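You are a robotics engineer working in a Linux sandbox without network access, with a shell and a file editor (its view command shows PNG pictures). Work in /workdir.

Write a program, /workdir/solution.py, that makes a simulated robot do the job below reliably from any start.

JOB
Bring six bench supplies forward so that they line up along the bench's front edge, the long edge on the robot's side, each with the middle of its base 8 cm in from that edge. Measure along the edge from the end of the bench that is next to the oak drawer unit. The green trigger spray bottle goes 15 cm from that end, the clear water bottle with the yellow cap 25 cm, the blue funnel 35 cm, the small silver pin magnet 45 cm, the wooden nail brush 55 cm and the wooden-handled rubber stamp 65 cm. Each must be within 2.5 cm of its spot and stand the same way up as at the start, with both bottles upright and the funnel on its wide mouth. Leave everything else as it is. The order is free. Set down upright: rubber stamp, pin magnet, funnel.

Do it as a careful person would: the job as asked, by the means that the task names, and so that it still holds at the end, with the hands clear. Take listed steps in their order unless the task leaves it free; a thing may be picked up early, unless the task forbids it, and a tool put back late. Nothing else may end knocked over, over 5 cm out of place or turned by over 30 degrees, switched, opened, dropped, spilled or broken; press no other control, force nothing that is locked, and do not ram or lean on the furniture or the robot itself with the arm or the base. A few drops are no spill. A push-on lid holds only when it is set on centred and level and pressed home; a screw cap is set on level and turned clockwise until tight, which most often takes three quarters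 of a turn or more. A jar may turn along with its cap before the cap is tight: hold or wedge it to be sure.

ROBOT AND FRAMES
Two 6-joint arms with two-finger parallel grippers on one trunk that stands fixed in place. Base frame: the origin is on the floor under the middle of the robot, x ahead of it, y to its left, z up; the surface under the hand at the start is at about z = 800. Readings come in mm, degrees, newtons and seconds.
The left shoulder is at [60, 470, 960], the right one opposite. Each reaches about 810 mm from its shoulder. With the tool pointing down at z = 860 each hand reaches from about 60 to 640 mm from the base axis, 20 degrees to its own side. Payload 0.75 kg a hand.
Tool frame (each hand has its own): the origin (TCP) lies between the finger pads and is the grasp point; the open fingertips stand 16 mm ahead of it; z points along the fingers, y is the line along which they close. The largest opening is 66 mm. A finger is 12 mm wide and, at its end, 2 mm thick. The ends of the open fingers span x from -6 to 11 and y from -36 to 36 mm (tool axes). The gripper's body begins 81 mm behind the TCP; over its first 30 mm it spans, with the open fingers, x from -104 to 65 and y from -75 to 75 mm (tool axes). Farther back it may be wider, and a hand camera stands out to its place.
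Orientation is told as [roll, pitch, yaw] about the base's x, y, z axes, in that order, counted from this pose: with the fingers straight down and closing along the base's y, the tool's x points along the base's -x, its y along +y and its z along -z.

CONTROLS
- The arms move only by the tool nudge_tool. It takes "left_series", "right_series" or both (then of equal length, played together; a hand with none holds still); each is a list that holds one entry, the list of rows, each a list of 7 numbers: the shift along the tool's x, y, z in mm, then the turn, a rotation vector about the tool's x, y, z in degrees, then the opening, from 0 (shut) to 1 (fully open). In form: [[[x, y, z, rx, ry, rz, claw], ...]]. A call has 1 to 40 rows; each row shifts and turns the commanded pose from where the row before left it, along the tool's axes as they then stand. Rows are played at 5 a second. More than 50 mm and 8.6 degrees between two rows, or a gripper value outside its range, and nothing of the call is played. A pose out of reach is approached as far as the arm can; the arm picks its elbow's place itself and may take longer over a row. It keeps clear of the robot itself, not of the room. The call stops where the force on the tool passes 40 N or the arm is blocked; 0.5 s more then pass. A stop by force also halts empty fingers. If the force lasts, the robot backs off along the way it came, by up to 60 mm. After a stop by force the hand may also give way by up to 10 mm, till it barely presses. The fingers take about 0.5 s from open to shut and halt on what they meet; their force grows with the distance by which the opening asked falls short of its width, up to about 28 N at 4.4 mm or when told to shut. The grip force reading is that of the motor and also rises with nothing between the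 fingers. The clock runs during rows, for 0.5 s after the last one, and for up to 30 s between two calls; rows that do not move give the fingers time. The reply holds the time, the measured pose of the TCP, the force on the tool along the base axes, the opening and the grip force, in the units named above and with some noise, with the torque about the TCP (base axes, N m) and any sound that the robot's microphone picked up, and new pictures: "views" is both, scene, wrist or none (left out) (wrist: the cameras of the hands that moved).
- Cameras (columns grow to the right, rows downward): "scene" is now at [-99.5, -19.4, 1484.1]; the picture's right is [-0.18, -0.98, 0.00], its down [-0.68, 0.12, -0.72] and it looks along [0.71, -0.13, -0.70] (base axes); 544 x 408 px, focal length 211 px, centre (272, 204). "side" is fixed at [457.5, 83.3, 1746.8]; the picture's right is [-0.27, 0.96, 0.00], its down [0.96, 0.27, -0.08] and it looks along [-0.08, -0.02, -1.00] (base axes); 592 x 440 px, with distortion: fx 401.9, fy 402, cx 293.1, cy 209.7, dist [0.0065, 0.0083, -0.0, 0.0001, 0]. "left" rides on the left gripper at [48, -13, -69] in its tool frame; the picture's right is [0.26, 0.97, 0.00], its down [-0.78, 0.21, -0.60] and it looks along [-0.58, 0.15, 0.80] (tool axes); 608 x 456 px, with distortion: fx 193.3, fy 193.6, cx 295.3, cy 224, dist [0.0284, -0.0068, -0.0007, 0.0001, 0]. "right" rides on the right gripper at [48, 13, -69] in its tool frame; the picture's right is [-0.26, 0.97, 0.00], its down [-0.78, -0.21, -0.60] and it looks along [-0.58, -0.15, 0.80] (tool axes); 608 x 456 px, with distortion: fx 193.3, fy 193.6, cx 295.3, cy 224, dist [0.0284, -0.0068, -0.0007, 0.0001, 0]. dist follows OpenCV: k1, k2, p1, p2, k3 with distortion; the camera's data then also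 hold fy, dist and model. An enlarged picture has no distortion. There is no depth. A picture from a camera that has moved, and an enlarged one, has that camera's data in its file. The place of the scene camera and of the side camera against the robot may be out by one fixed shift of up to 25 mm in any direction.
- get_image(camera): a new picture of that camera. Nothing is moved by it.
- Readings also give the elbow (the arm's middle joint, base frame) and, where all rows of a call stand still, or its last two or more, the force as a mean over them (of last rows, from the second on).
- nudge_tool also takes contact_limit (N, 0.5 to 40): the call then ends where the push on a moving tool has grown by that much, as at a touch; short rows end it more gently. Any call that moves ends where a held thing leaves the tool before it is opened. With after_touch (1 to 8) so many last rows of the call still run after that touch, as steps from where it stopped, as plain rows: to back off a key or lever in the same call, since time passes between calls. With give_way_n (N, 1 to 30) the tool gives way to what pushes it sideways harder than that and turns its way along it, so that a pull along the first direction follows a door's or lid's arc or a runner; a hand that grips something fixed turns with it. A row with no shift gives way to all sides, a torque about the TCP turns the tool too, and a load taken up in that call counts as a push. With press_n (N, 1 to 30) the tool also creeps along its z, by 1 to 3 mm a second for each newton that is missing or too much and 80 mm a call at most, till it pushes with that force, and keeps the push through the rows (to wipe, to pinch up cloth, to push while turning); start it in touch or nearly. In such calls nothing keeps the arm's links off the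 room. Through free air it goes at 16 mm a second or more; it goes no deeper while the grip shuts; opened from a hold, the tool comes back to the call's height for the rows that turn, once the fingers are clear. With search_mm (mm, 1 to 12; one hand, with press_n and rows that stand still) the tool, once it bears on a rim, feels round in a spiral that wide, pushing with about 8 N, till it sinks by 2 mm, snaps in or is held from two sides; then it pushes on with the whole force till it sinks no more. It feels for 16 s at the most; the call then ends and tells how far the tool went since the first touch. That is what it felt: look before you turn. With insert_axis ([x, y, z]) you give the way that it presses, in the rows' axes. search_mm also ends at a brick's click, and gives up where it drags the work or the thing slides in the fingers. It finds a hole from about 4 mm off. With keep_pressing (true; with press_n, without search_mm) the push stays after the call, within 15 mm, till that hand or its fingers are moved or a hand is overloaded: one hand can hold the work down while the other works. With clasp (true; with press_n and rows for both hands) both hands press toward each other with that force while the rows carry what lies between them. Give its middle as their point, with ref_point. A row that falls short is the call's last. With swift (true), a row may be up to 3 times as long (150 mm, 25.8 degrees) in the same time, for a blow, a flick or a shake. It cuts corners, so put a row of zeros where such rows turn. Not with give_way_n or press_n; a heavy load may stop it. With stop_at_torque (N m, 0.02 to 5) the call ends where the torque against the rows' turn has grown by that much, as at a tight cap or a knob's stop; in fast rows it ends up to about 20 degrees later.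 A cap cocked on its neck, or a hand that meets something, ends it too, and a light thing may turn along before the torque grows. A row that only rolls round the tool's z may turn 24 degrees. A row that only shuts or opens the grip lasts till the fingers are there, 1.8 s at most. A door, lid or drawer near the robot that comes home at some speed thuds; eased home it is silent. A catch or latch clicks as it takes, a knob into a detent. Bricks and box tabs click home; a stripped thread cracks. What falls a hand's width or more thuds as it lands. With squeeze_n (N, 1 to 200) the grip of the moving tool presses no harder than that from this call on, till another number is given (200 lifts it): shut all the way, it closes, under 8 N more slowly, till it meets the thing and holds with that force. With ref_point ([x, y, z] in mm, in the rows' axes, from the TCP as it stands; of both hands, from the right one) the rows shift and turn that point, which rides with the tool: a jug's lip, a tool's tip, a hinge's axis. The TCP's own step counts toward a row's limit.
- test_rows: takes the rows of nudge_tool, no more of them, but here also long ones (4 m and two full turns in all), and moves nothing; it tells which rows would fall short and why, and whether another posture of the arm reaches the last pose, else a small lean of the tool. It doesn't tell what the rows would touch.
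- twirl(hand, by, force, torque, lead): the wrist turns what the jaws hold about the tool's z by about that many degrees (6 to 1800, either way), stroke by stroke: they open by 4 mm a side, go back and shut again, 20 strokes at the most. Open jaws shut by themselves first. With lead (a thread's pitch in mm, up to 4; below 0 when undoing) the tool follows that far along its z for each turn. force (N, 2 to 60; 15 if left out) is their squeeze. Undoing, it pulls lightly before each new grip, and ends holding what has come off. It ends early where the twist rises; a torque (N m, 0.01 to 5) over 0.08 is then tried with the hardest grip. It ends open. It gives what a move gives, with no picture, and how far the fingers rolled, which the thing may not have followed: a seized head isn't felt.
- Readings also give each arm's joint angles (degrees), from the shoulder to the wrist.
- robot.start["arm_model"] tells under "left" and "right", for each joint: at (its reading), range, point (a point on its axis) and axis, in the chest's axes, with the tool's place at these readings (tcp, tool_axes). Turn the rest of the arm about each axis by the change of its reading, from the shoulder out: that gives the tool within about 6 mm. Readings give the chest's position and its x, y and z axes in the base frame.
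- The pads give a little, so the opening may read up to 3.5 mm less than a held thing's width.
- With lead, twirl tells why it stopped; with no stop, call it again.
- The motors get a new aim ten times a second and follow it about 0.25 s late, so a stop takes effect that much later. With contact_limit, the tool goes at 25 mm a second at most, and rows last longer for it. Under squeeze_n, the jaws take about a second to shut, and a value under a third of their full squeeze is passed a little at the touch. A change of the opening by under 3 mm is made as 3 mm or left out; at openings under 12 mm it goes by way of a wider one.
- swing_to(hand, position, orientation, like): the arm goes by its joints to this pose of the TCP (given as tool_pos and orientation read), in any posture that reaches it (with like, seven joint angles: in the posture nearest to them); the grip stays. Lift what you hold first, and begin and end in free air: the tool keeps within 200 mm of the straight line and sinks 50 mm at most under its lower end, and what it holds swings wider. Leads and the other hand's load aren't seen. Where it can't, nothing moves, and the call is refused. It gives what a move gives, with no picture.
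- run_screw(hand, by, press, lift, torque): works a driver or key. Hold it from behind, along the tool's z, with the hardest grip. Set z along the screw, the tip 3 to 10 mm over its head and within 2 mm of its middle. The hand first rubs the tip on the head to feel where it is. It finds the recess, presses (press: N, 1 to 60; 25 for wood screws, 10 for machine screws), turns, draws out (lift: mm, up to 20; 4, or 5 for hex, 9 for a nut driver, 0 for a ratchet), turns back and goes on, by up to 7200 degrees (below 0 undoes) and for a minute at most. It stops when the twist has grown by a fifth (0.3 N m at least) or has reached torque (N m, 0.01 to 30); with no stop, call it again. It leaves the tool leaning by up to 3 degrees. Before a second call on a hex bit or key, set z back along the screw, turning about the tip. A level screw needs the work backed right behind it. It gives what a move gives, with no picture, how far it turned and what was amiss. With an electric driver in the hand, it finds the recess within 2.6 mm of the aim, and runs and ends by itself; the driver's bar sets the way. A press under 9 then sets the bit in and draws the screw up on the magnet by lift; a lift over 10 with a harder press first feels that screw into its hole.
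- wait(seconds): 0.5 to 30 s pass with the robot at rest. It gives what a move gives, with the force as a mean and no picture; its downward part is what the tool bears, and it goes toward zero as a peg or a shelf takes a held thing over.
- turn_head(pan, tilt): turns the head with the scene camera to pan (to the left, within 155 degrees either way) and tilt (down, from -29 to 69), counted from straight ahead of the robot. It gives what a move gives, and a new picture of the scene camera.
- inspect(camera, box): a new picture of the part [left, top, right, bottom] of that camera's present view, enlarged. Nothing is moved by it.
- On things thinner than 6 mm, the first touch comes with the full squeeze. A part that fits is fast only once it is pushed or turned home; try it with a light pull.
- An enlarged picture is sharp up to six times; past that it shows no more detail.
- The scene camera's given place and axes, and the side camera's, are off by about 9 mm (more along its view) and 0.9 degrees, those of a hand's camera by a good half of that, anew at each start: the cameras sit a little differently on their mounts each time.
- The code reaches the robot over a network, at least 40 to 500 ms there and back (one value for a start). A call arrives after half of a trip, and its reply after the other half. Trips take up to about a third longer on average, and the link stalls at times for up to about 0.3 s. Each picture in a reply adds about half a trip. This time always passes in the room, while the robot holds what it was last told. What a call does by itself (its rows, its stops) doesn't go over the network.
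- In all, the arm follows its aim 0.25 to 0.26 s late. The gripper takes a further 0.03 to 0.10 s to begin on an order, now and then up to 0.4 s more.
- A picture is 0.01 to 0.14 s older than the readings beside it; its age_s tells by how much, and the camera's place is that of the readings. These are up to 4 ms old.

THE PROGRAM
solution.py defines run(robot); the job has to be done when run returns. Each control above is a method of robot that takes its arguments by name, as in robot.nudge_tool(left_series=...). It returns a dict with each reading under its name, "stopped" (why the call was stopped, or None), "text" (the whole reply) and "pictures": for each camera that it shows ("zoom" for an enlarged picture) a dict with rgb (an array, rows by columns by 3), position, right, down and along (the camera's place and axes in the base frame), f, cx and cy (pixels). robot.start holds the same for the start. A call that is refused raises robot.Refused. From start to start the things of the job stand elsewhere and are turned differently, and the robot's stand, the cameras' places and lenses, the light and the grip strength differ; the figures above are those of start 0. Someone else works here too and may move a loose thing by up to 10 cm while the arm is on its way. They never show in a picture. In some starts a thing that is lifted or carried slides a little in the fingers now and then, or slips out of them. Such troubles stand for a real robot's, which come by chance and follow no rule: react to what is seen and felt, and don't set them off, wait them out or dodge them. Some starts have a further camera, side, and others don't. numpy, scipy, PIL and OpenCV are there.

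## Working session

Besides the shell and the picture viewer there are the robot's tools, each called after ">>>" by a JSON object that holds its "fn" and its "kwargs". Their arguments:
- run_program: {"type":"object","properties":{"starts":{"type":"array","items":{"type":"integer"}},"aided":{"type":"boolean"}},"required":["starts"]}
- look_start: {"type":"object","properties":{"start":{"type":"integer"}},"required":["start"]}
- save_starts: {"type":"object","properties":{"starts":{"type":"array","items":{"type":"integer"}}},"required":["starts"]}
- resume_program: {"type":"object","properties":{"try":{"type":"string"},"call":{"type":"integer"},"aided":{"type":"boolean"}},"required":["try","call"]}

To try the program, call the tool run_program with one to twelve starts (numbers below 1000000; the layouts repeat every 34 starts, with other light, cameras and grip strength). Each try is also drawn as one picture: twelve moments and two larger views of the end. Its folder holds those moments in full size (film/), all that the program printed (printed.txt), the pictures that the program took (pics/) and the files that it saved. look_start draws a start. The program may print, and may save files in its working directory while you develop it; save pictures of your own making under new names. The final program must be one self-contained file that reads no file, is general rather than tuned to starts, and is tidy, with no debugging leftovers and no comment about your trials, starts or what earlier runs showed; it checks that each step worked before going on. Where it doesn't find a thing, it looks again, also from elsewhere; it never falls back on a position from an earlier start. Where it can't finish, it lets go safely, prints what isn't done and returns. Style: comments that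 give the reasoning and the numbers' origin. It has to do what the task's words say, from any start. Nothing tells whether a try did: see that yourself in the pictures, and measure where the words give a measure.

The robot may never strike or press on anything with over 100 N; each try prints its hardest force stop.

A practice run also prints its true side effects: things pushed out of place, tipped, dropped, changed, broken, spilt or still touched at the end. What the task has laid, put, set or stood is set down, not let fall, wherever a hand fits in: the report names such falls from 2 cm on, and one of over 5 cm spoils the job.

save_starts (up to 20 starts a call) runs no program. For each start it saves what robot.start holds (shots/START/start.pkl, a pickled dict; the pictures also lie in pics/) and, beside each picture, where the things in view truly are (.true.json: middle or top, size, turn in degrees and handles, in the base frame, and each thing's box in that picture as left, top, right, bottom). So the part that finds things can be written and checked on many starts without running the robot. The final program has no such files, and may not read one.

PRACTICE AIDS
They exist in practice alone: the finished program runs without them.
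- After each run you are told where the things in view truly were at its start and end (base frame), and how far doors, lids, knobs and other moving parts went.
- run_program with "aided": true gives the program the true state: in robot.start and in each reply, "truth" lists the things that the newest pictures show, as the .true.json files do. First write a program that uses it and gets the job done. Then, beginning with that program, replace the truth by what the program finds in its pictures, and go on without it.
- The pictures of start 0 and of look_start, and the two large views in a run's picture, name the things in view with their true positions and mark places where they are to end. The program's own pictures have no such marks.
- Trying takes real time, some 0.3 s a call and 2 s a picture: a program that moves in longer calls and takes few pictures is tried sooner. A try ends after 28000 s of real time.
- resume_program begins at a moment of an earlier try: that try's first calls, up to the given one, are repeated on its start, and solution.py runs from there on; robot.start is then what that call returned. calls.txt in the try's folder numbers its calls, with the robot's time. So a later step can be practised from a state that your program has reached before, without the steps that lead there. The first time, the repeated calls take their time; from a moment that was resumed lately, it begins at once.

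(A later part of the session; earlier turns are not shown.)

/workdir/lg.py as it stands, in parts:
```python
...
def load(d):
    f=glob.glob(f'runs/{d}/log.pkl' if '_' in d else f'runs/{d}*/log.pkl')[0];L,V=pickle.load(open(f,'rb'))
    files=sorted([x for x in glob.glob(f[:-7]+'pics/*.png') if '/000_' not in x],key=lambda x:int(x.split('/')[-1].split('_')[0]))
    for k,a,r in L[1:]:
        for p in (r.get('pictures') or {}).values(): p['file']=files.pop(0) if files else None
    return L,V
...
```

```bash
cd /workdir && cat src/p0.py && cat src/p3.py
```

```text
"""Line up six bench supplies along the front edge of the bench.

The head camera maps the bench: outlines of simple solid models are fitted to enlarged
pictures.  The same fit, in a hand's own camera, tells where that hand truly is, which the
joint readings give only to some degrees.  A planner chooses the order, the hand and the lean of
each grip.  Every step is checked, and after every move the bench is mapped anew.

Units are mm, degrees and N.  Rotation vectors inside fits are in radians.
"""
import collections
import contextlib
import itertools

import cv2
import numpy as np
from scipy.linalg import block_diag
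from scipy.spatial import ConvexHull, cKDTree
from scipy.spatial.transform import Rotation

TOP = 800.0                     # the bench top; the map takes it as exact
UP = np.array([0.0, 0.0, 1.0])
EDGE_IN = 80.0                  # from the task: every base this far in from the front edge


class Trouble(Exception):
    """A step did not work; the hand has to let go, withdraw and look again."""


class Stopped(Trouble):
    """The robot has cut a move short."""


# ------------------------------------------------------------------ rotations

def about(axis, degrees):
    """Rotation matrices about the x, y or z axis (0, 1, 2), for an angle or an array of them."""
    a = np.radians(np.asarray(degrees, float))
    i, j = (axis + 1) % 3, (axis + 2) % 3
    R = np.zeros(a.shape + (3, 3))
    R[..., axis, axis] = 1
    R[..., i, i] = R[..., j, j] = np.cos(a)
    R[..., j, i], R[..., i, j] = np.sin(a), -np.sin(a)
    return R


def turn(vector):
    return Rotation.from_rotvec(vector).as_matrix()


def vector_of(R):
    return Rotation.from_matrix(R).as_rotvec()


def flip(R):
    return np.swapaxes(R, -1, -2)


def wrap(degrees):
    return (degrees + 180) % 360 - 180


def ramp(x, zero, one):
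    return np.clip((x - zero) / (one - zero), 0, 1)


def spread(mm, degrees):
    """Covariance of a pose from the deviations of its place and of its turn, per axis."""
    return np.diag(np.r_[np.ones(3) * mm, np.radians(np.ones(3) * degrees)] ** 2) + 1e-12 * np.eye(6)


# ------------------------------------------------------------------ the things
# Each thing is a list of (colour, points) whose convex hulls make up its solid, with the origin
# in the middle of its base.  The sizes were measured on enlarged pictures of the things.

def rings(*levels, n=24, power=2.0):
    """Level rings (z, radius[, radius along y[, middle's x]]); a higher power squares them."""
    t = np.arange(n) * 2 * np.pi / n
    k = (abs(np.cos(t)) ** power + abs(np.sin(t)) ** power) ** (-1 / power)
    points = []
    for z, rx, *more in levels:
        ry, x = (more + [0])[:2] if more else (rx, 0)
        points.append(np.c_[x + rx * k * np.cos(t), ry * k * np.sin(t), np.full(n, z)])
    return np.vstack(points)


def slab(*corners):
    """A solid that is symmetric in y, from its corners (x, half width, z)."""
    return np.array([(x, side * w, z) for x, w, z in corners for side in (-1, 1)], float)


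def thin(points, cell):
    return points[np.unique(np.round(points / cell), axis=0, return_index=True)[1]]


def skin(parts, cell=10.0):
    """Points about a cell apart on the surface of a solid, for judging clearances."""
    points = []
    for _, corners in parts:
        for triangle in corners[ConvexHull(corners).simplices]:
            n = int(np.ptp(triangle, axis=0).max() / (cell / 2)) + 1
            mix = np.array([(i, j, n - i - j) for i in range(n + 1) for j in range(n + 1 - i)]) / n
            points.append(mix @ triangle)
    return thin(np.vstack(points), cell)


class Kind:
    """What is known of one of the six things, and how it is gripped.

    parts: the solid; the first part is searched for by its colour, a part with none only hides.
    along: its spot, from the end of the bench.   give: how far beyond that it is aimed.
    period: the turn after which it looks the same.
    height, width: of the gripped place, on its axis.   flat: gripped on the faces across its y.
    least: the credit that a find needs, between what the thing and what look-alikes earn.
    """

    def __init__(self, name, along, period, height, width, parts, give=0, flat=False, heavy=False, least=0.5):
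        self.name, self.along, self.give, self.period = name, along, give, period
        self.height, self.width, self.parts = height, width, parts
        self.flat, self.heavy, self.least = flat, heavy, least
        self.skin = skin(parts)
        self.opening = min(width + 30, 62)      # 12 to 15 mm of play for each finger
        self.squeeze = 28 if heavy else 20      # a full bottle needs the whole grip force
        # A thing may slip.  A light one then has to fall as little as the arm's sag of up to 8 mm
        # allows; a bottle has to get clear of the fingers, or they would drag it over by its top.
        self.clearance = 35.0 if heavy else 14.0


# The spots are the task's, except that the funnel (115 mm across) and the water bottle (64 mm)
# would stand only 10 mm apart there: they and their neighbours give way by up to 6 of the 25 mm
# allowed.  The spray bottle is held by its head, well behind the trigger, and the magnet so high
# that the fingertips stay above its wider base.
KINDS = [
    Kind("spray bottle", along=150, give=-5, period=360, height=208, width=25, flat=True, heavy=True, parts=[
        ("green", np.vstack([rings((0, 38, 24), (10, 40, 26), (80, 40, 26), n=32, power=2.5),
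                             rings((100, 33, 23), (137, 14, 13))])),
        ("green", rings((137, 13), (163, 13), n=16)),
        ("orange", rings((163, 16.5), (181, 16.5))),
        ("orange", rings((181, 11), (196, 11), n=16)),
        ("white", slab((-45, 11, 204), (-45, 9, 226), (-12, 12, 195), (15, 12, 193), (24, 9, 224), (32, 12, 211))),
        ("white", slab((15, 12, 193), (32, 12, 211), (39, 11, 188), (33, 11, 184))),
        ("orange", slab((-59, 7.5, 208), (-59, 7.5, 223), (-45, 7.5, 208), (-45, 7.5, 223))),
        ("orange", slab((-47, 7, 178), (-40, 7, 178), (-44, 7, 201), (-35, 7, 201))),
        ("orange", slab((-47, 7, 178), (-40, 7, 178), (-44, 7, 157), (-40, 7, 157)))]),
    Kind("water bottle", along=250, give=-3, period=0, height=207, width=32, heavy=True, parts=[
        ("yellow", rings((198, 15.8), (215, 15.8), (217, 14))),
        ("clear", rings((0, 28), (14, 31.5), (128, 32.5), (158, 24), (198, 11))),
        (None, rings((196, 16.5), (198, 16.5)))]),
    Kind("funnel", along=350, give=6, period=360, height=100, width=15, parts=[
        ("blue", rings((0, 57.2), (5, 57.2), (71.5, 8.7), n=36)),
        ("blue", rings((71.5, 8.7), (125, 5.9), n=16)),
        ("blue", rings((0, 16, 10, 61.5), (2, 16, 10, 61.5), n=12))]),
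    Kind("rubber stamp", along=650, period=180, height=60, width=32, parts=[
        ("wood", rings((37.5, 7.8), (52.6, 14.1), (61.2, 16.2), (69.4, 14.2), (75, 9.5), (78, 3))),
        ("wood", rings((15, 7.8), (37.5, 7.8), n=16)),
        ("wood", rings((5, 31, 15.5), (15, 31, 15.5), n=48, power=14)),
        (None, rings((0, 29, 14), (5, 29, 14), n=16, power=14))]),
    Kind("nail brush", along=550, period=180, height=25, width=36, flat=True, least=0.74, parts=[
        ("wood", rings((16.3, 47.2, 18), (31.4, 47.2, 18), (34, 46, 15.7), n=48, power=6)),
        (None, rings((0, 41, 13), (16.3, 41, 13), n=16, power=6))]),
    Kind("pin magnet", along=450, give=3, period=0, height=28, width=15, least=0.6, parts=[
        ("steel", rings((3, 10.8), (4.5, 10.8), (8.5, 4.2))),
        ("steel", rings((22.5, 6.5), (24, 7.5), (26, 7.5))),
        (None, rings((0, 10), (3, 10))),        # its upright sides mirror the bench
        (None, rings((8.5, 4), (22.5, 4), n=12))]),
]

# The bench top, from its near corner by the drawer unit: x runs inward, y along the front edge.
# It comes in squares along those two edges, so that a camera above it sees some of them whole.
SQUARE = np.array([(x, y, 0.0) for x in (0, 160) for y in (0, 160)])
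FRONT_SQUARES = [("top", SQUARE + (0, y, 0)) for y in range(160, 960, 160)]
END_SQUARES = [("top", SQUARE + (x, 0, 0)) for x in range(160, 640, 160)]
BENCH = [("top", SQUARE)] + FRONT_SQUARES + END_SQUARES
PLATE = 36.0            # its thickness

# One finger in the tool's axes, y counted from its pad: the wedge at its end, whose straight edges
# were measured in the hand's camera, and the bulk behind it, which only hides things.
FINGER = [
    ("finger", np.array([(7.2, 0, 16), (-2.7, 0, 16), (27.4, 6.6, -55), (-27, 6.6, -55),
                         (17, 20.9, -31.9), (-12, 20.9, -31.9)])),
    (None, np.array([(x, y, z) for y, z in ((19, -27), (33, -31), (40, -45), (32, -62), (5, -62))
                     for x in (-22, 3 - 0.45 * z)]))]


class Body:
    """A solid, a camera or a hand at a pose in the map."""

    def __init__(self, p, R, parts=(), kind=None):
        self.p, self.R, self.kind = np.array(p, float), np.array(R, float), kind
        self.parts = kind.parts if kind else parts

    def copy(self):
        return Body(self.p, self.R, self.parts, self.kind)

    def place(self, points):
        return points @ self.R.T + self.p

    def carry(self, rider):
        """A body that is given in this one's axes, in the map's."""
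        return Body(self.place(rider.p), self.R @ rider.R, rider.parts, rider.kind)

    def own_axes(self, other):
        """A body of the map, in this one's axes."""
        return Body((other.p - self.p) @ self.R, self.R.T @ other.R, other.parts, other.kind)

    def offset_from(self, other):
        return np.r_[self.p - other.p, vector_of(self.R @ other.R.T)]

    @property
    def yaw(self):
        return np.degrees(np.arctan2(self.R[1, 0] - self.R[0, 1], self.R[0, 0] + self.R[1, 1]))

    @property
    def lean(self):
        return np.degrees(np.arccos(np.clip(self.R[2, 2], -1, 1)))

    @property
    def points(self):
        return self.place(self.kind.skin)


ORIGIN = Body(np.zeros(3), np.eye(3))


def fingers(opening):
    return [Body([0, side * opening / 2, 0], np.diag([1, side, 1]), FINGER) for side in (1, -1)]



# ------------------------------------------------------------------ planning
# Costs are near 0 for a roomy, easy move, near 1 for a tight one and NEVER for a collision.

NEVER = 100.0
ABOVE_ALL = TOP + 285   # from here the fingertips pass 40 mm over the spray bottle, the tallest thing
BACK_OFF = 80.0         # a grip is approached and left along the fingers, from this far
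TILTS, HEADINGS = np.arange(0, 81, 10.0), np.arange(-180, 180, 10.0)
SWINGS = wrap(HEADINGS - HEADINGS[:, None])     # from each heading to each other one

# The hand as boxes (x from, to, half width, z from, to) in the tool's axes.  They share out the
# span that the robot's description gives, as the pictures of the hand show it.
HAND_BOXES = np.array([(-45, 45, 75, -125, -62), (-108, -40, 28, -150, -78), (33, 65, 32, -100, -53),
                       (-40, 40, 45, -230, -125)], float)
FINGER_BOXES = np.array([(-6, 11, 8, -5, 16), (-14, 18, 21, -30, -5), (-27, 28, 40, -62, -30)], float)
FOREARM_RADIUS = 48.0
PLATFORM = (175.0, 905.0)       # the robot's own deck ends at this x and z


def spot_of(bench, kind):
    return bench.place(np.array([EDGE_IN, kind.along + kind.give, 0.0]))


def boxes_of(opening):
    return np.vstack([HAND_BOXES, FINGER_BOXES + [0, 0, opening / 2, 0, 0]])


def hand_gap(poses, boxes, points):
    """The distance between points and the hand's boxes, for each pose."""
    gap = np.full(len(poses), np.inf)
    if len(points):
        into_tool, origins = flip(axes_of(poses)).astype(np.float32), poses[:, :3, None].astype(np.float32)
        x, y, z = np.moveaxis(into_tool @ points.T.astype(np.float32) - into_tool @ origins, 1, 0)
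        for x0, x1, half, z0, z1 in boxes.tolist():
            out = np.maximum(np.maximum(x0 - x, x - x1), 0) ** 2 + np.maximum(abs(y) - half, 0) ** 2
            gap = np.minimum(gap, (out + np.maximum(np.maximum(z0 - z, z - z1), 0) ** 2).min(1))
    return np.sqrt(gap)


def tightness(gap, touch=4.0, roomy=35.0):
    return np.where(gap < touch, NEVER, 3 * ramp(gap, roomy, touch) ** 2)


def strain(arm, poses):
    """The cost of postures that are stretched, near a singularity, or near the bench or the deck."""
    q, stretch = arm.joints(poses, 1)
    # (value, from where it costs, where it is ruled out): the arm is straight at 606 mm, the
    # joints end at 70, 126 and 175 degrees, and a straight wrist cannot be steered.
    limits = [(stretch, 530, 598), (stretch, 260, 170), (q[:, 1], 60, 68), (abs(q[:, 3]), 35, 150),
              (q[:, 4], 35, 15), (q[:, 4], 100, 120), (abs(q[:, 5]), 90, 160)]
    R = axes_of(poses)
    corners = np.array([(x, side * half, z) for x0, x1, half, z0, z1 in HAND_BOXES
                        for x in (x0, x1) for side in (-1, 1) for z in (z0, z1)])
    x, _, z = np.moveaxis(R @ corners.T + poses[:, :3, None], 1, 0)
    limits += [(z.min(1) - TOP, 30, 8), (np.maximum(x - PLATFORM[0], z - PLATFORM[1]).min(1), 35, 8)]
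    shares = np.array([ramp(*limit) for limit in limits])
    return np.where(shares.max(0) < 1, 3 * (shares ** 3).sum(0), NEVER)


def hauling(arm, kind, start, end):
    """The cost of drawing a bottle in from one reach of the wrist to another.

    From far out it is rather swung round at the same reach, and turned inward by the wrist.
    """
    return kind.heavy * 14 * ramp(start, arm.lifts_to - 15, arm.lifts_to + 15) ** 2 * ramp(start - end, 0, 8)


def crowding(arm, poses, opening, points, roomy=35.0):
    """The cost of the hand or the forearm being near points."""
    gap = hand_gap(poses, boxes_of(opening), points)
    high = points[points[:, 2] > TOP + 90]      # the forearm never comes lower than this
    if len(high):
        joints = chain(arm.shoulder, joints_for(arm.shoulder, poses[:, :3], axes_of(poses))[0])[2]
        along = np.linspace(joints[:, 2], joints[:, 3], 8)
        gap = np.minimum(gap, cKDTree(high).query(along, distance_upper_bound=100)[0].min(0) - FOREARM_RADIUS - 5)
    return tightness(gap, 4, roomy)


def backed_off(poses, distance):
    """Poses drawn back along the fingers, and up if those lie flat."""
    way = -axes_of(poses)[..., 2] + UP * ramp(poses[..., 4:], 30, 70) * 0.4
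    return poses + np.concatenate([way * distance, 0 * way[..., :2]], -1)


def on_approach(cost, poses):
    """The worst of a cost on the last stretch to each pose."""
    return np.max([cost(backed_off(poses, distance)) for distance in (0, BACK_OFF / 2, BACK_OFF)], 0)


def all_grips(kind, place):
    """Every pose that has the gripped part of a thing at a place, by tilt and heading."""
    tilt, heading = np.meshgrid(TILTS, HEADINGS, indexing="ij")
    return np.c_[np.tile(place + UP * kind.height, (tilt.size, 1)), heading.ravel(), tilt.ravel()]


def askew(thing, heading):
    """By how much closing fingers turn a flat thing into line with them."""
    return wrap(2 * (heading - thing.yaw)) / 2 if thing.kind.flat else 0 * heading


def route(arm, start, end, cost, bend):
    """The best of many smooth curves between two poses, as (cost, poses).

    Their two control points scatter by bend, in polar terms; shorter curves are tried first.
    """
    t = np.linspace(0, 1, 28)[:, None]
    chance = np.random.default_rng(0)
    pulls = chance.normal(size=(2, 300, 1, 5)) * bend * np.linspace(0, 1, 300)[:, None, None]
    pulls[..., 2] = abs(pulls[..., 2])
    a, b = polar(arm.shoulder, np.array([start, end]))
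    curves = from_polar(arm.shoulder, a + (b - a) * t + 3 * t * (1 - t) * ((1 - t) * pulls[0] + t * pulls[1]))
    detours = np.linalg.norm(np.diff(curves, axis=1), axis=2).sum(1) / 500
    ends = cost(np.array([start, end])).max()
    best = NEVER, curves[0]
    for batch in np.argsort(detours).reshape(-1, 10):
        # A look at a few poses of each curve rules out most of them.
        costs = cost(curves[batch, 4::6].reshape(-1, 5)).reshape(len(batch), -1)
        batch = batch[detours[batch] + costs.max(1).clip(ends) + costs.mean(1) < best[0] - 0.1]
        if not len(batch):
            continue
        costs = cost(curves[batch].reshape(-1, 5)).reshape(len(batch), -1)
        totals = detours[batch] + costs.max(1) + costs.mean(1)
        if totals.min() < best[0]:
            best = totals.min(), curves[batch[totals.argmin()]]
    return best


def free_route(arm, start, end, opening, points):
    """A way for the empty hand.  It keeps above the bottles where it can: things may be moved."""
    def cost(poses):
        low = ramp(poses[:, 2], ABOVE_ALL + 5, TOP + 150)
        return strain(arm, poses) + crowding(arm, poses, opening, points, 60) + 2 * low
    return route(arm, start, end, cost, np.array([18, 120, 200, 20, 10]))


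def carrying_route(arm, start, end, thing, points, clutter):
    """A way for a thing that is gripped at the start, as low over the bench as can be."""
    load = (thin(thing.points, 20) - start[:3]) @ axes_of(start)
    trees = cKDTree(points), cKDTree(clutter)
    nearest, farthest = np.sort(arm.reaches(np.array([start, end])))

    def cost(poses):
        carried = load @ flip(axes_of(poses)) + poses[:, None, :3]
        gap, stray = (tree.query(carried, distance_upper_bound=45)[0].min(1) for tree in trees)
        return (strain(arm, poses) + hauling(arm, thing.kind, arm.reaches(poses), farthest)
                + crowding(arm, poses, 30, points) + tightness(gap, 6, 45) + tightness(stray, 6, 30).clip(0, 4))

    # A bottle that starts and ends far out keeps its reach on the way.
    held_out = thing.kind.heavy and nearest > arm.lifts_to - 10
    bend = np.array([25, 0 if held_out else 180, 0, 35, 0])
    best = NEVER, None
    for height, risk in ((thing.kind.clearance, 0), (115, 14), (265, 22)):      # over nothing, small things, all
        if best[0] > risk:
            rise = np.linspace(10, height, 8)[:, None] * np.eye(5)[2]
            total, way = route(arm, start + rise[-1], end + rise[-1], cost, bend)
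            total += risk + cost(np.vstack([start + rise, end + rise])).max() / 2
            best = (total, way) if total < min(best[0], NEVER / 2) else best
    return best


class Site:
    """The costs of having a thing in the fingers at one place, by arm, tilt and heading."""

    def __init__(self, arms, thing, clutter, as_it_stands, failed=()):
        self.arms, self.thing, self.poses = arms, thing, all_grips(thing.kind, thing.p)
        own = 0.5 * ((self.poses[:, 4] - 25) / 40) ** 2       # a little tilt shows the camera more
        if as_it_stands:
            # The grip has some five times the torque that it takes to turn a bottle on the bench.
            off = abs(askew(thing, self.poses[:, 3]))
            own += np.where(off > 26, NEVER, 1.5 * (off / 26) ** 2)
            own += tightness(hand_gap(self.poses, HAND_BOXES, thing.points), 3, 15)
        for grip in failed:     # what has not worked from one side is tried from another
            own += 2 * np.exp(-((self.poses - grip) ** 2).sum(1) / 25 ** 2)
        self.base = np.array([own + on_approach(lambda poses: strain(arm, poses), self.poses) for arm in arms])
        self.base += self.near(clutter).clip(0, 3)
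        self.known = {}

    def near(self, points):
        cost = np.zeros_like(self.base)
        close = points[np.linalg.norm(points[:, :2] - self.thing.p[:2], axis=1) < 330]
        for arm, row, possible in zip(self.arms, cost, self.base < NEVER):
            if possible.any() and len(close):
                row[possible] = on_approach(lambda poses: crowding(arm, poses, self.thing.kind.opening, close),
                                            self.poses[possible])
        return cost

    def among(self, others):
        """The costs as [arm, tilt, heading], and the cost of the thing itself standing here."""
        for other in others:
            if other not in self.known:
                self.known[other] = self.near(other.points), gap_between(self.thing.points, other.points)
        hand = self.base + sum(self.known[other][0] for other in others)
        gap = min([np.inf] + [self.known[other][1] for other in others])
        return hand.reshape(len(self.arms), len(TILTS), -1), float(tightness(gap, 8, 16))


def pairings(arms, kind, take, start, put, end):
    """The costs of a move between two places as [arm, tilt, first heading, last heading].

    A thing has to keep its tilt to stay upright, so only the heading changes on the way.
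    """
    costs = take[..., None] + put[..., None, :] + (SWINGS / 120) ** 2
    for arm, row in zip(arms, costs if kind.heavy else ()):
        a, b = (arm.reaches(all_grips(kind, place)).reshape(len(TILTS), -1) for place in (start, end))
        row += hauling(arm, kind, a[..., None], b[..., None, :])
    return costs


Move = collections.namedtuple("Move", "cost arm thing place grip way_in way_over")


class Planner:
    """Chooses the next move, with the moves after it in mind."""

    DETOUR = 9.0        # the cost of setting a thing down on the way and gripping it anew

    def __init__(self, arms, bench, things, unfinished, clutter, failures):
        self.arms, self.bench, self.things, self.clutter = arms, bench, things, clutter
        self.unfinished = frozenset(unfinished)
        # Till its grip is chosen, a thing is taken to end with its long side across the row.
        self.ends = {thing: Body(spot_of(bench, thing.kind), bench.R, kind=thing.kind) for thing in unfinished}
        self.sites = {thing: (Site(arms, thing, clutter, True, failures[thing.kind]), Site(arms, end, clutter, False))
                      for thing, end in self.ends.items()}
        self.totals = {frozenset(): 0.0}

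    def others(self, thing, left):
        """The other things as they stand when only some are left to be moved."""
        return [other if other in left else self.ends.get(other, other) for other in self.things if other is not thing]

    def step(self, thing, left):
        """The cost of moving this thing next and then the rest of those left, in their best order."""
        (take, _), (put, spot) = (site.among(self.others(thing, left)) for site in self.sites[thing])
        own = min((take.min(2) + put.min(2)).min() + spot, take.min() + self.DETOUR)
        rest = left - {thing}
        if rest not in self.totals:
            self.totals[rest] = min(self.step(other, rest) for other in rest)
        return own + self.totals[rest]

    def next_move(self):
        moves = []
        for thing in sorted(self.unfinished, key=lambda thing: self.step(thing, self.unfinished)):
            later = self.totals[self.unfinished - {thing}]
            if all(self.step(thing, self.unfinished) + 1 < total for total, _ in moves):
                move = self.move_to(thing, self.sites[thing][1])
                moves += [(move.cost + later, move)] if move else []
        # Rather than force a tight move, a thing is set aside; it costs a move more.
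        for thing in sorted(self.unfinished, key=lambda thing: self.step(thing, self.unfinished)):
            later = self.totals[self.unfinished - {thing}] + self.DETOUR
            if all(later + 1 < total for total, _ in moves):
                move = self.move_aside(thing)
                moves += [(move.cost + later, move)] if move else []
        return min(moves, key=lambda entry: entry[0])[1] if moves else None

    def move_to(self, thing, site):
        """The best way to bring a thing to a site, or None."""
        others = self.others(thing, self.unfinished)
        points, neighbours = cloud(others), cloud(others + self.others(thing, frozenset()))
        take, put = self.sites[thing][0].among(others)[0], site.among(others)[0]
        # The room that the thing has at the site, now and in the end, for each turn that it may get.
        tree, standing = cKDTree(points), cKDTree(neighbours)
        turned = thing.kind.skin @ flip(about(2, HEADINGS)) + site.thing.p
        room = (tightness(tree.query(turned, distance_upper_bound=50)[0].min(1), 8, 16)
                + tightness(standing.query(turned, distance_upper_bound=50)[0].min(1), 8, 45).clip(0, 4) / 2)
        room = np.max([np.roll(room, steps) for steps in range(-2, 3)], 0)      # it may turn by 20 degrees more
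        yaws = (thing.yaw + askew(thing, HEADINGS))[:, None] + SWINGS
        costs = (pairings(self.arms, thing.kind, take, thing.p, put, site.thing.p)
                 + room[np.round((yaws + 180) / 10).astype(int) % len(HEADINGS)])
        best = None
        choices = costs.reshape(-1, len(HEADINGS) ** 2)
        for choice in np.argsort(choices.min(1))[:4]:
            cost = choices[choice].min()
            if cost >= (best.cost - 1.5 if best else NEVER):
                break
            arm, tilt = self.arms[choice // len(TILTS)], TILTS[choice % len(TILTS)]
            first, last = divmod(choices[choice].argmin(), len(HEADINGS))
            lift = UP * thing.kind.height
            grip = np.r_[thing.p + lift, HEADINGS[first], tilt]
            release = np.r_[site.thing.p + lift, HEADINGS[first] + SWINGS[first, last], tilt]
            over, way_over = carrying_route(arm, grip, release, thing, points, self.clutter)
            if over < NEVER and (best is None or cost + over < best.cost):
                before = backed_off(grip, BACK_OFF)
                into, way_in = free_route(arm, arm.rest, before, thing.kind.opening, cloud(self.things))
                if into < NEVER:
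                    best = Move(cost + over, arm, thing, site.thing.p, grip, way_in, way_over)
        return best

    def move_aside(self, thing):
        """A move to a free place that blocks no spot and from which the thing's own is in reach."""
        others = self.others(thing, self.unfinished)
        taken = np.vstack([cloud(others + self.others(thing, frozenset())), self.clutter])[:, :2]
        places = self.bench.place(np.array([(x, y, 0.0) for x in range(80, 400, 35) for y in range(100, 800, 35)]))
        room = cKDTree(taken).query(places[:, :2])[0] - np.linalg.norm(thing.kind.skin[:, :2], axis=1).max()
        places = places[(room > 15) & (np.linalg.norm(places - thing.p, axis=1) > 60)]
        take, goal = self.sites[thing][0].among(others)[0], self.ends[thing].p
        put = self.sites[thing][1].base.reshape(take.shape)
        costs = []
        for place in places:
            here = np.array([strain(arm, all_grips(thing.kind, place)) for arm in self.arms]).reshape(take.shape)
            costs.append(pairings(self.arms, thing.kind, take, thing.p, here, place).min()
                         + pairings(self.arms, thing.kind, here, place, put, goal).min()
                         + (np.linalg.norm(place - thing.p) + np.linalg.norm(place - goal)) / 500)
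        moves = [self.move_to(thing, Site(self.arms, Body(places[k], thing.R, kind=thing.kind), self.clutter, False))
                 for k in np.argsort(costs)[:5] if costs[k] < NEVER]
        return min(filter(None, moves), key=lambda move: move.cost, default=None)
```

```bash
cd /workdir && python3 - <<'E'
from PIL import Image, ImageDraw
import json
d='runs/035_start9194/pics/'
ids=[94,99,104,108,113,136,139,142,146,150]
W=Image.new('RGB',(608*3,456*4))
for i,k in enumerate(ids):
    im=Image.open(d+'%03d_right.png'%k).convert('RGB'); ImageDraw.Draw(im).text((5,5),str(k),fill=(255,0,0))
    j=json.load(open(d+'%03d_right.json'%k)); print(k,{a:j[a] for a in j if a in('position','along','time','age_s')})
    W.paste(im,(608*(i%3),456*(i//3)))
W.save('/tmp/m.png')
E
ls runs/035_start9194/pics | tr '\n' ' ' | head -c 3500; ls runs/035_start9194/film
```

```text
94 {'position': [354.3, -118.5, 1112.8], 'along': [0.9058, -0.0366, -0.422], 'age_s': 0.046}
99 {'position': [377.6, -115.9, 1071.5], 'along': [0.92, -0.027, -0.3911], 'age_s': 0.027}
104 {'position': [394.7, -111.7, 1041.7], 'along': [0.918, -0.028, -0.3956], 'age_s': 0.041}
108 {'position': [394.4, -112.6, 1073.6], 'along': [0.9156, -0.0335, -0.4006], 'age_s': 0.025}
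113 {'position': [281.6, -152.2, 1076.0], 'along': [0.917, -0.0355, -0.3972], 'age_s': 0.014}
136 {'position': [209.4, -85.4, 1111.4], 'along': [0.8621, -0.3446, -0.3717], 'age_s': 0.032}
139 {'position': [231.0, -91.8, 1069.1], 'along': [0.8631, -0.3446, -0.3692], 'age_s': 0.035}
142 {'position': [248.1, -95.4, 1040.9], 'along': [0.8667, -0.3437, -0.3615], 'age_s': 0.042}
146 {'position': [248.4, -95.0, 1076.5], 'along': [0.8653, -0.3426, -0.366], 'age_s': 0.015}
150 {'position': [285.8, -127.5, 1075.4], 'along': [0.8633, -0.3417, -0.3715], 'age_s': 0.038}
000_left.json 000_left.png 000_right.json 000_right.png 000_scene.json 000_scene.png 000_side.json 000_side.png 005_left.json 005_left.png 007_left.json 007_left.png 010_left.json 010_left.png 015_right.json 015_right.png 017_right.json 017_right.png 020_right.json 020_right.png 021_scene.json 021_scene.png 022_zoom.json 022_zoom.png 023_zoom.json 023_zoom.png 024_zoom.json 024_zoom.png 025_zoom.json 025_zoom.png 026_zoom.json 026_zoom.png 027_zoom.json 027_zoom.png 031_left.json 031_left.png 036_right.json 036_right.png 043_zoom.json 043_zoom.png 044_zoom.json 044_zoom.png 048_left.json 048_left.png 050_left.json 050_left.png 054_left.json 054_left.png 064_left.json 064_left.png 065_zoom.json 065_zoom.png 066_zoom.json 066_zoom.png 069_left.json 069_left.png 081_zoom.json 081_zoom.png 082_zoom.json 082_zoom.png 083_zoom.json 083_zoom.png 084_zoom.json 084_zoom.png 085_zoom.json 085_zoom.png 086_zoom.json 086_zoom.png 091_zoom.json 091_zoom.png 092_zoom.json 092_zoom.png 094_right.json 094_right.png 099_right.json 099_right.png 104_right.json 104_right.png 108_right.json 108_right.png 110_zoom.json 110_zoom.png 111_zoom.json 111_zoom.png 113_right.json 113_right.png 123_zoom.json 123_zoom.png 124_zoom.json 124_zoom.png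 125_zoom.json 125_zoom.png 126_zoom.json 126_zoom.png 127_zoom.json 127_zoom.png 128_zoom.json 128_zoom.png 133_zoom.json 133_zoom.png 134_zoom.json 134_zoom.png 136_right.json 136_right.png 139_right.json 139_right.png 142_right.json 142_right.png 146_right.json 146_right.png 147_zoom.json 147_zoom.png 148_zoom.json 148_zoom.png 150_right.json 150_right.png 160_zoom.json 160_zoom.png 161_zoom.json 161_zoom.png 162_zoom.json 162_zoom.png 163_zoom.json 163_zoom.png 164_zoom.json 164_zoom.png 165_zoom.json 165_zoom.png 169_zoom.json 169_zoom.png 170_zoom.json 170_zoom.png 173_right.json 173_right.png 177_right.json 177_right.png 179_right.json 179_right.png 184_right.json 184_right.png 185_zoom.json 185_zoom.png 186_zoom.json 186_zoom.png 190_right.json 190_right.png 199_zoom.json 199_zoom.png 200_zoom.json 200_zoom.png 201_zoom.json 201_zoom.png 202_zoom.json 202_zoom.png 203_zoom.json 203_zoom.png 204_zoom.json 204_zoom.png 208_zoom.json 208_zoom.png 209_zoom.json 209_zoom.png 213_left.json 213_left.png 217_left.json 217_left.png 220_left.json 220_left.png 225_left.json 225_left.png 226_zoom.json 226_zoom.png 227_zoom.json 227_zoom.png 229_left.json 229_left.png 237_zoom.json 237_zoom.png 238_zoom.json 238_zoom.png 239_zoom.json 239_zoom.png 240_zoom.json 240_zoom.png 241_zoom.json 241_zoom.png 242_zoom.json 242_zoom.png 247_zoom.json 247_zoom.png 248_zoom.json 248_zoom.png 251_left.json 251_left.png 253_left.json 253_left.png 255_left.json 255_left.png 259_left.json 259_left.png 260_zoom.json 260_zoom.png 261_zoom.json 261_zoom.png 264_left.json 264_left.png 273_zoom.json 273_zoom.png 274_zoom.json 274_zoom.png 275_zoom.json 275_zoom.png 276_zoom.json 276_zoom.png 277_zoom.json 277_zoom.png 278_zoom.json 278_zoom.png 282_zoom.json 282_zoom.png 283_zoom.json 283_zoom.png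 286_left.json 286_left.png 292_left.json 292_left.png 295_left.json 295_left.png 298_left.json 298_left.png 299_zoom.json 299_zoom.png 300_zoom.json 300_zoom.png 304_left.json 304_left.png 310_zoom.json 310_zoom.png 311_zoom.json 311_zoom.png 312_zoom.json 312_zoom.png 313_zoom.json 313_zoom.png 314_zoom.json 314_zoom.png 315_zoom.json 315_zoom.png 00_0s.png
01_28s.png
02_45s.png
03_73s.png
04_96s.png
05_125s.png
06_148s.png
07_186s.png
08_234s.png
09_292s.png
10_344s.png
11_424s.png
```

View /tmp/m.png

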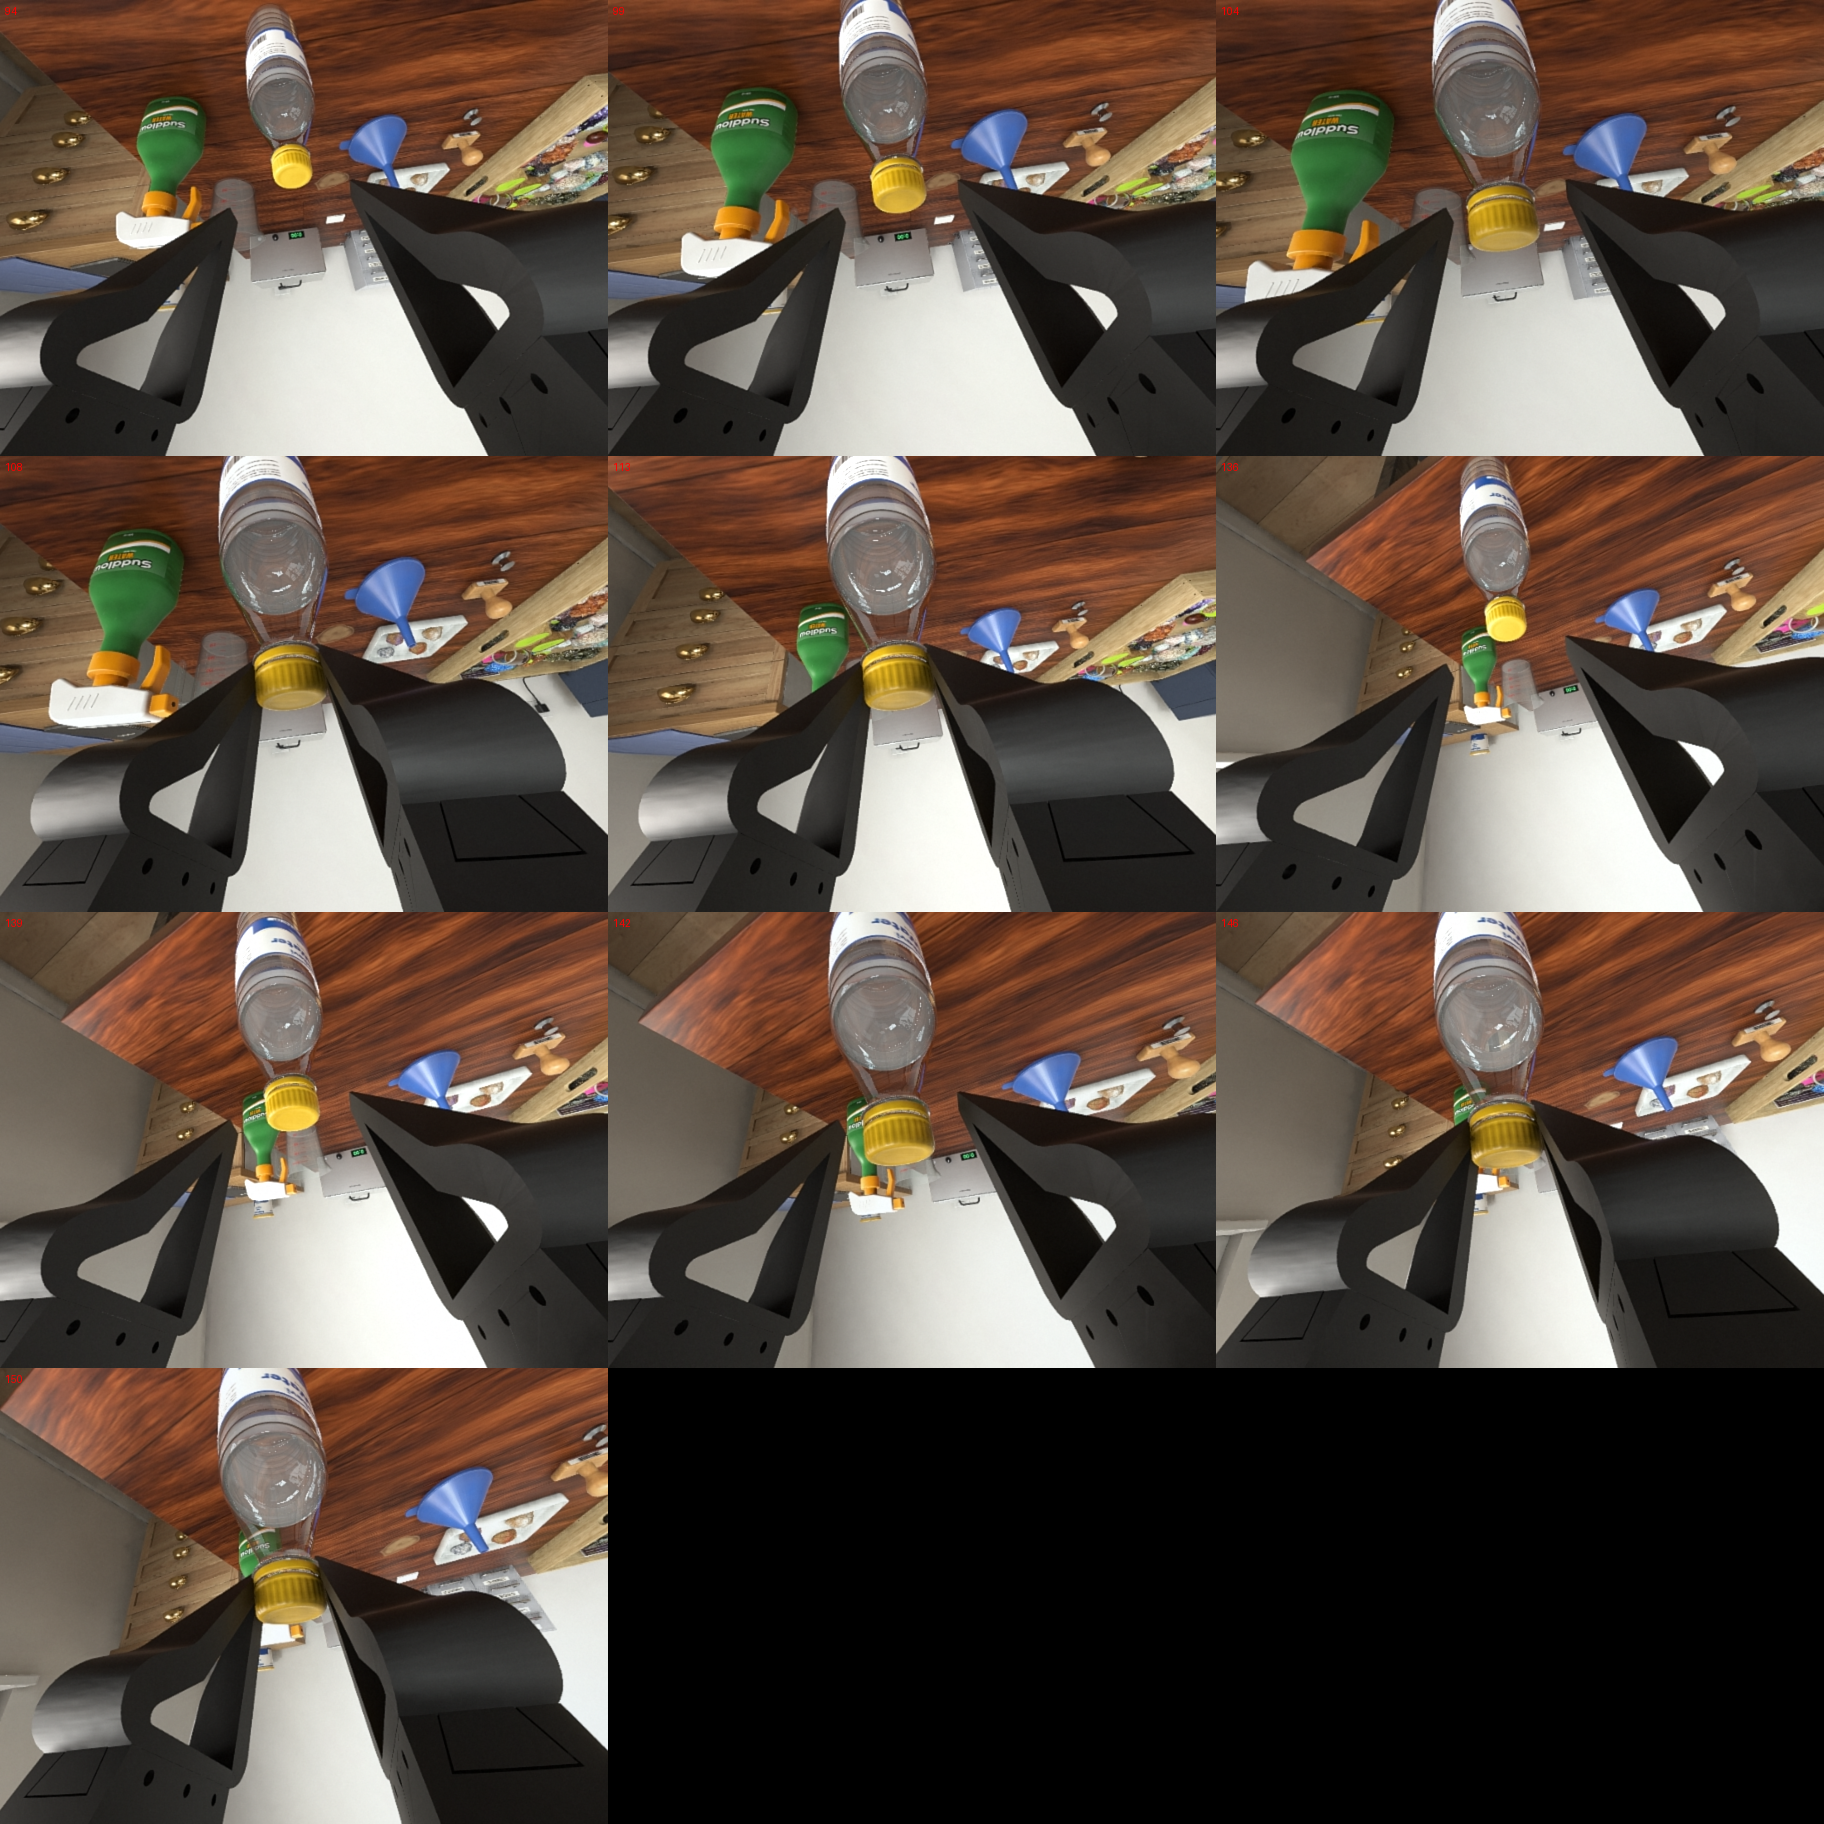

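```bash
cd /workdir && cat > probe.py <<'E'
def run(robot):
    s = robot.start
    print({k: s[k] for k in ("time", "right_tool_pos", "right_orientation", "right_wrist_force", "right_width", "right_grip_force", "stopped") if k in s})
    print([l for l in s.get("text", "").split("\n") if "sound" in l or "left the" in l])
    r = robot.get_image(camera="right")
    for t in r.get("truth") or []:
        if "water" in t["name"]:
            print(t)
E
cp probe.py solution.py
```

```text
(no output)
```

>>> {"fn": "resume_program", "kwargs": {"try": "035_start9194", "call": 95, "aided": true}}

```text
start 9194: the program ran to its end; ended at 149 s after 1 calls; force stops 0; side effects: water bottle/cap is still touched; water bottle does not stay where it was left; picture: runs/038_start9194/film.png
truly, at the start (base frame, mm): nail brush middle [390.0, 12.0, 817.0], turned -90.0 degrees; laminate bench middle [810.0, 700.0, 400.0], turned -90.0 degrees; rubber stamp middle [676.0, 272.0, 839.0], turned -90.0 degrees; steel pin magnet middle [617.0, 253.0, 813.0], turned -26.0 degrees; trigger spray bottle middle [538.0, -265.0, 912.0], turned -90.0 degrees; water bottle middle [465.0, -112.0, 906.0], turned 179.0 degrees; funnel middle [650.0, 70.0, 862.0], turned -90.0 degrees; lid middle [465.0, -112.0, 1010.0], turned 179.0 degrees; spray bottle trigger middle [538.0, -234.0, 980.0], turned to -0.0 degrees (shut 0.0, open 20.0)
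truly, at the end (base frame, mm): nail brush middle [353.0, 147.0, 817.0], turned -90.0 degrees; laminate bench middle [810.0, 700.0, 400.0], turned -90.0 degrees; rubber stamp middle [676.0, 272.0, 839.0], turned -90.0 degrees; steel pin magnet middle [617.0, 253.0, 813.0], turned -26.0 degrees; trigger spray bottle middle [538.0, -265.0, 912.0], turned -90.0 degrees; water bottle middle [352.0, -152.0, 914.0], turned 180.0 degrees; funnel middle [650.0, 70.0, 862.0], turned -90.0 degrees; lid middle [353.0, -152.0, 1017.0], turned 180.0 degrees; spray bottle trigger middle [538.0, -234.0, 980.0], turned to -0.0 degrees (shut 0.0, open 20.0); big amethyst cluster middle [612.0, 477.0, 829.0], turned -90.0 degrees; pale amethyst middle [659.0, 459.0, 829.0], turned -90.0 degrees; long dark amethyst middle [655.0, 509.0, 824.0], turned -90.0 degrees; measuring jug middle [750.0, -270.0, 872.0], turned -90.0 degrees; small dark amethyst middle [683.0, 451.0, 818.0], turned -90.0 degrees
truly, parts that move: spray bottle trigger turns from 0 (shut) to 20 (open) degrees: -0 at the start, -0 to -0 on the way, -0 at the end
{'time': 148.4, 'right_tool_pos': [360.5, -154.8, 1012.4], 'right_orientation': [-3.0, -30.5, 10.5], 'right_wrist_force': [-0.1, 0.5, 3.5], 'right_width': 28.5, 'right_grip_force': 26.7, 'stopped': None}
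[]
{'name': 'water bottle', 'centre': [352.0, -152.0, 914.0], 'size': [64.0, 64.0, 213.0], 'yaw': 180.0, 'tilt': 0, 'foot_top_z': [807.0, 1020.0]}
```

>>> {"fn": "resume_program", "kwargs": {"try": "035_start9194", "call": 96, "aided": true}}

```text
start 9194: the program ran to its end; ended at 151 s after 1 calls; force stops 0; side effects: water bottle/cap is still touched; picture: runs/039_start9194/film.png
truly, at the start (base frame, mm): nail brush middle [390.0, 12.0, 817.0], turned -90.0 degrees; laminate bench middle [810.0, 700.0, 400.0], turned -90.0 degrees; rubber stamp middle [676.0, 272.0, 839.0], turned -90.0 degrees; steel pin magnet middle [617.0, 253.0, 813.0], turned -26.0 degrees; trigger spray bottle middle [538.0, -265.0, 912.0], turned -90.0 degrees; water bottle middle [465.0, -112.0, 906.0], turned 179.0 degrees; funnel middle [650.0, 70.0, 862.0], turned -90.0 degrees; lid middle [465.0, -112.0, 1010.0], turned 179.0 degrees; spray bottle trigger middle [538.0, -234.0, 980.0], turned to -0.0 degrees (shut 0.0, open 20.0)
truly, at the end (base frame, mm): nail brush middle [353.0, 147.0, 817.0], turned -90.0 degrees; laminate bench middle [810.0, 700.0, 400.0], turned -90.0 degrees; rubber stamp middle [676.0, 272.0, 839.0], turned -90.0 degrees; steel pin magnet middle [617.0, 253.0, 813.0], turned -26.0 degrees; trigger spray bottle middle [538.0, -265.0, 912.0], turned -90.0 degrees; water bottle middle [353.0, -151.0, 907.0], turned 180.0 degrees; funnel middle [650.0, 70.0, 862.0], turned -90.0 degrees; lid middle [354.0, -150.0, 1010.0], turned 180.0 degrees; spray bottle trigger middle [538.0, -234.0, 980.0], turned to -0.0 degrees (shut 0.0, open 20.0); big amethyst cluster middle [612.0, 477.0, 829.0], turned -90.0 degrees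; pale amethyst middle [659.0, 459.0, 829.0], turned -90.0 degrees; long dark amethyst middle [655.0, 509.0, 824.0], turned -90.0 degrees; measuring jug middle [750.0, -270.0, 872.0], turned -90.0 degrees; small dark amethyst middle [683.0, 451.0, 818.0], turned -90.0 degrees
truly, parts that move: spray bottle trigger turns from 0 (shut) to 20 (open) degrees: -0 at the start, -0 to -0 on the way, -0 at the end
{'time': 150.5, 'right_tool_pos': [362.1, -153.8, 1005.4], 'right_orientation': [-2.9, -31.1, 10.6], 'right_wrist_force': [1.0, 2.3, 10.1], 'right_width': 28.5, 'right_grip_force': 26.7, 'stopped': None}
[]
{'name': 'water bottle', 'centre': [353.0, -151.0, 907.0], 'size': [64.0, 64.0, 213.0], 'yaw': 180.0, 'tilt': 1, 'foot_top_z': [800.0, 1014.0]}
```

>>> {"fn": "resume_program", "kwargs": {"try": "035_start9194", "call": 97, "aided": true}}

```text
start 9194: the program ran to its end; ended at 153 s after 1 calls; force stops 0; side effects: water bottle/cap is still touched; picture: runs/040_start9194/film.png
truly, at the start (base frame, mm): nail brush middle [390.0, 12.0, 817.0], turned -90.0 degrees; laminate bench middle [810.0, 700.0, 400.0], turned -90.0 degrees; rubber stamp middle [676.0, 272.0, 839.0], turned -90.0 degrees; steel pin magnet middle [617.0, 253.0, 813.0], turned -26.0 degrees; trigger spray bottle middle [538.0, -265.0, 912.0], turned -90.0 degrees; water bottle middle [465.0, -112.0, 906.0], turned 179.0 degrees; funnel middle [650.0, 70.0, 862.0], turned -90.0 degrees; lid middle [465.0, -112.0, 1010.0], turned 179.0 degrees; spray bottle trigger middle [538.0, -234.0, 980.0], turned to -0.0 degrees (shut 0.0, open 20.0)
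truly, at the end (base frame, mm): nail brush middle [353.0, 147.0, 817.0], turned -90.0 degrees; laminate bench middle [810.0, 700.0, 400.0], turned -90.0 degrees; rubber stamp middle [676.0, 272.0, 839.0], turned -90.0 degrees; steel pin magnet middle [617.0, 253.0, 813.0], turned -26.0 degrees; trigger spray bottle middle [538.0, -265.0, 912.0], turned -90.0 degrees; water bottle middle [354.0, -151.0, 907.0], turned -180.0 degrees; funnel middle [650.0, 70.0, 862.0], turned -90.0 degrees; lid middle [355.0, -149.0, 1010.0], turned -180.0 degrees; spray bottle trigger middle [538.0, -234.0, 980.0], turned to -0.0 degrees (shut 0.0, open 20.0); big amethyst cluster middle [612.0, 477.0, 829.0], turned -90.0 degrees; pale amethyst middle [659.0, 459.0, 829.0], turned -90.0 degrees; long dark amethyst middle [655.0, 509.0, 824.0], turned -90.0 degrees; measuring jug middle [750.0, -270.0, 872.0], turned -90.0 degrees; small dark amethyst middle [683.0, 451.0, 818.0], turned -90.0 degrees
truly, parts that move: spray bottle trigger turns from 0 (shut) to 20 (open) degrees: -0 at the start, -0 to -0 on the way, -0 at the end
{'time': 152.3, 'right_tool_pos': [363.1, -152.8, 1005.4], 'right_orientation': [-2.9, -31.7, 11.1], 'right_wrist_force': [3.5, 6.9, 14.9], 'right_width': 28.5, 'right_grip_force': 26.6, 'stopped': None}
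[]
{'name': 'water bottle', 'centre': [354.0, -151.0, 907.0], 'size': [64.0, 64.0, 213.0], 'yaw': -180.0, 'tilt': 1, 'foot_top_z': [800.0, 1014.0]}
```

>>> {"fn": "resume_program", "kwargs": {"try": "035_start9194", "call": 98, "aided": true}}

```text
start 9194: the program ran to its end; ended at 155 s after 1 calls; force stops 0; side effects: water bottle/cap is still touched; picture: runs/041_start9194/film.png
truly, at the start (base frame, mm): nail brush middle [390.0, 12.0, 817.0], turned -90.0 degrees; laminate bench middle [810.0, 700.0, 400.0], turned -90.0 degrees; rubber stamp middle [676.0, 272.0, 839.0], turned -90.0 degrees; steel pin magnet middle [617.0, 253.0, 813.0], turned -26.0 degrees; trigger spray bottle middle [538.0, -265.0, 912.0], turned -90.0 degrees; water bottle middle [465.0, -112.0, 906.0], turned 179.0 degrees; funnel middle [650.0, 70.0, 862.0], turned -90.0 degrees; lid middle [465.0, -112.0, 1010.0], turned 179.0 degrees; spray bottle trigger middle [538.0, -234.0, 980.0], turned to -0.0 degrees (shut 0.0, open 20.0)
truly, at the end (base frame, mm): nail brush middle [353.0, 147.0, 817.0], turned -90.0 degrees; laminate bench middle [810.0, 700.0, 400.0], turned -90.0 degrees; rubber stamp middle [676.0, 272.0, 839.0], turned -90.0 degrees; steel pin magnet middle [617.0, 253.0, 813.0], turned -26.0 degrees; trigger spray bottle middle [538.0, -265.0, 912.0], turned -90.0 degrees; water bottle middle [354.0, -132.0, 907.0], turned -173.0 degrees; funnel middle [650.0, 70.0, 862.0], turned -90.0 degrees; lid middle [355.0, -133.0, 1010.0], turned -173.0 degrees; spray bottle trigger middle [538.0, -234.0, 980.0], turned to -0.0 degrees (shut 0.0, open 20.0); big amethyst cluster middle [612.0, 477.0, 829.0], turned -90.0 degrees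; pale amethyst middle [659.0, 459.0, 829.0], turned -90.0 degrees; long dark amethyst middle [655.0, 509.0, 824.0], turned -90.0 degrees; measuring jug middle [750.0, -270.0, 872.0], turned -90.0 degrees; small dark amethyst middle [683.0, 451.0, 818.0], turned -90.0 degrees
truly, parts that move: spray bottle trigger turns from 0 (shut) to 20 (open) degrees: -0 at the start, -0 to -0 on the way, -0 at the end
{'time': 154.6, 'right_tool_pos': [363.4, -152.7, 1005.4], 'right_orientation': [-2.9, -31.8, 11.0], 'right_wrist_force': [2.2, 3.4, 2.8], 'right_width': 61.8, 'right_grip_force': 0.2, 'stopped': None}
[]
{'name': 'water bottle', 'centre': [354.0, -132.0, 907.0], 'size': [64.0, 64.0, 213.0], 'yaw': -173.0, 'tilt': 1, 'foot_top_z': [800.0, 1014.0]}
```

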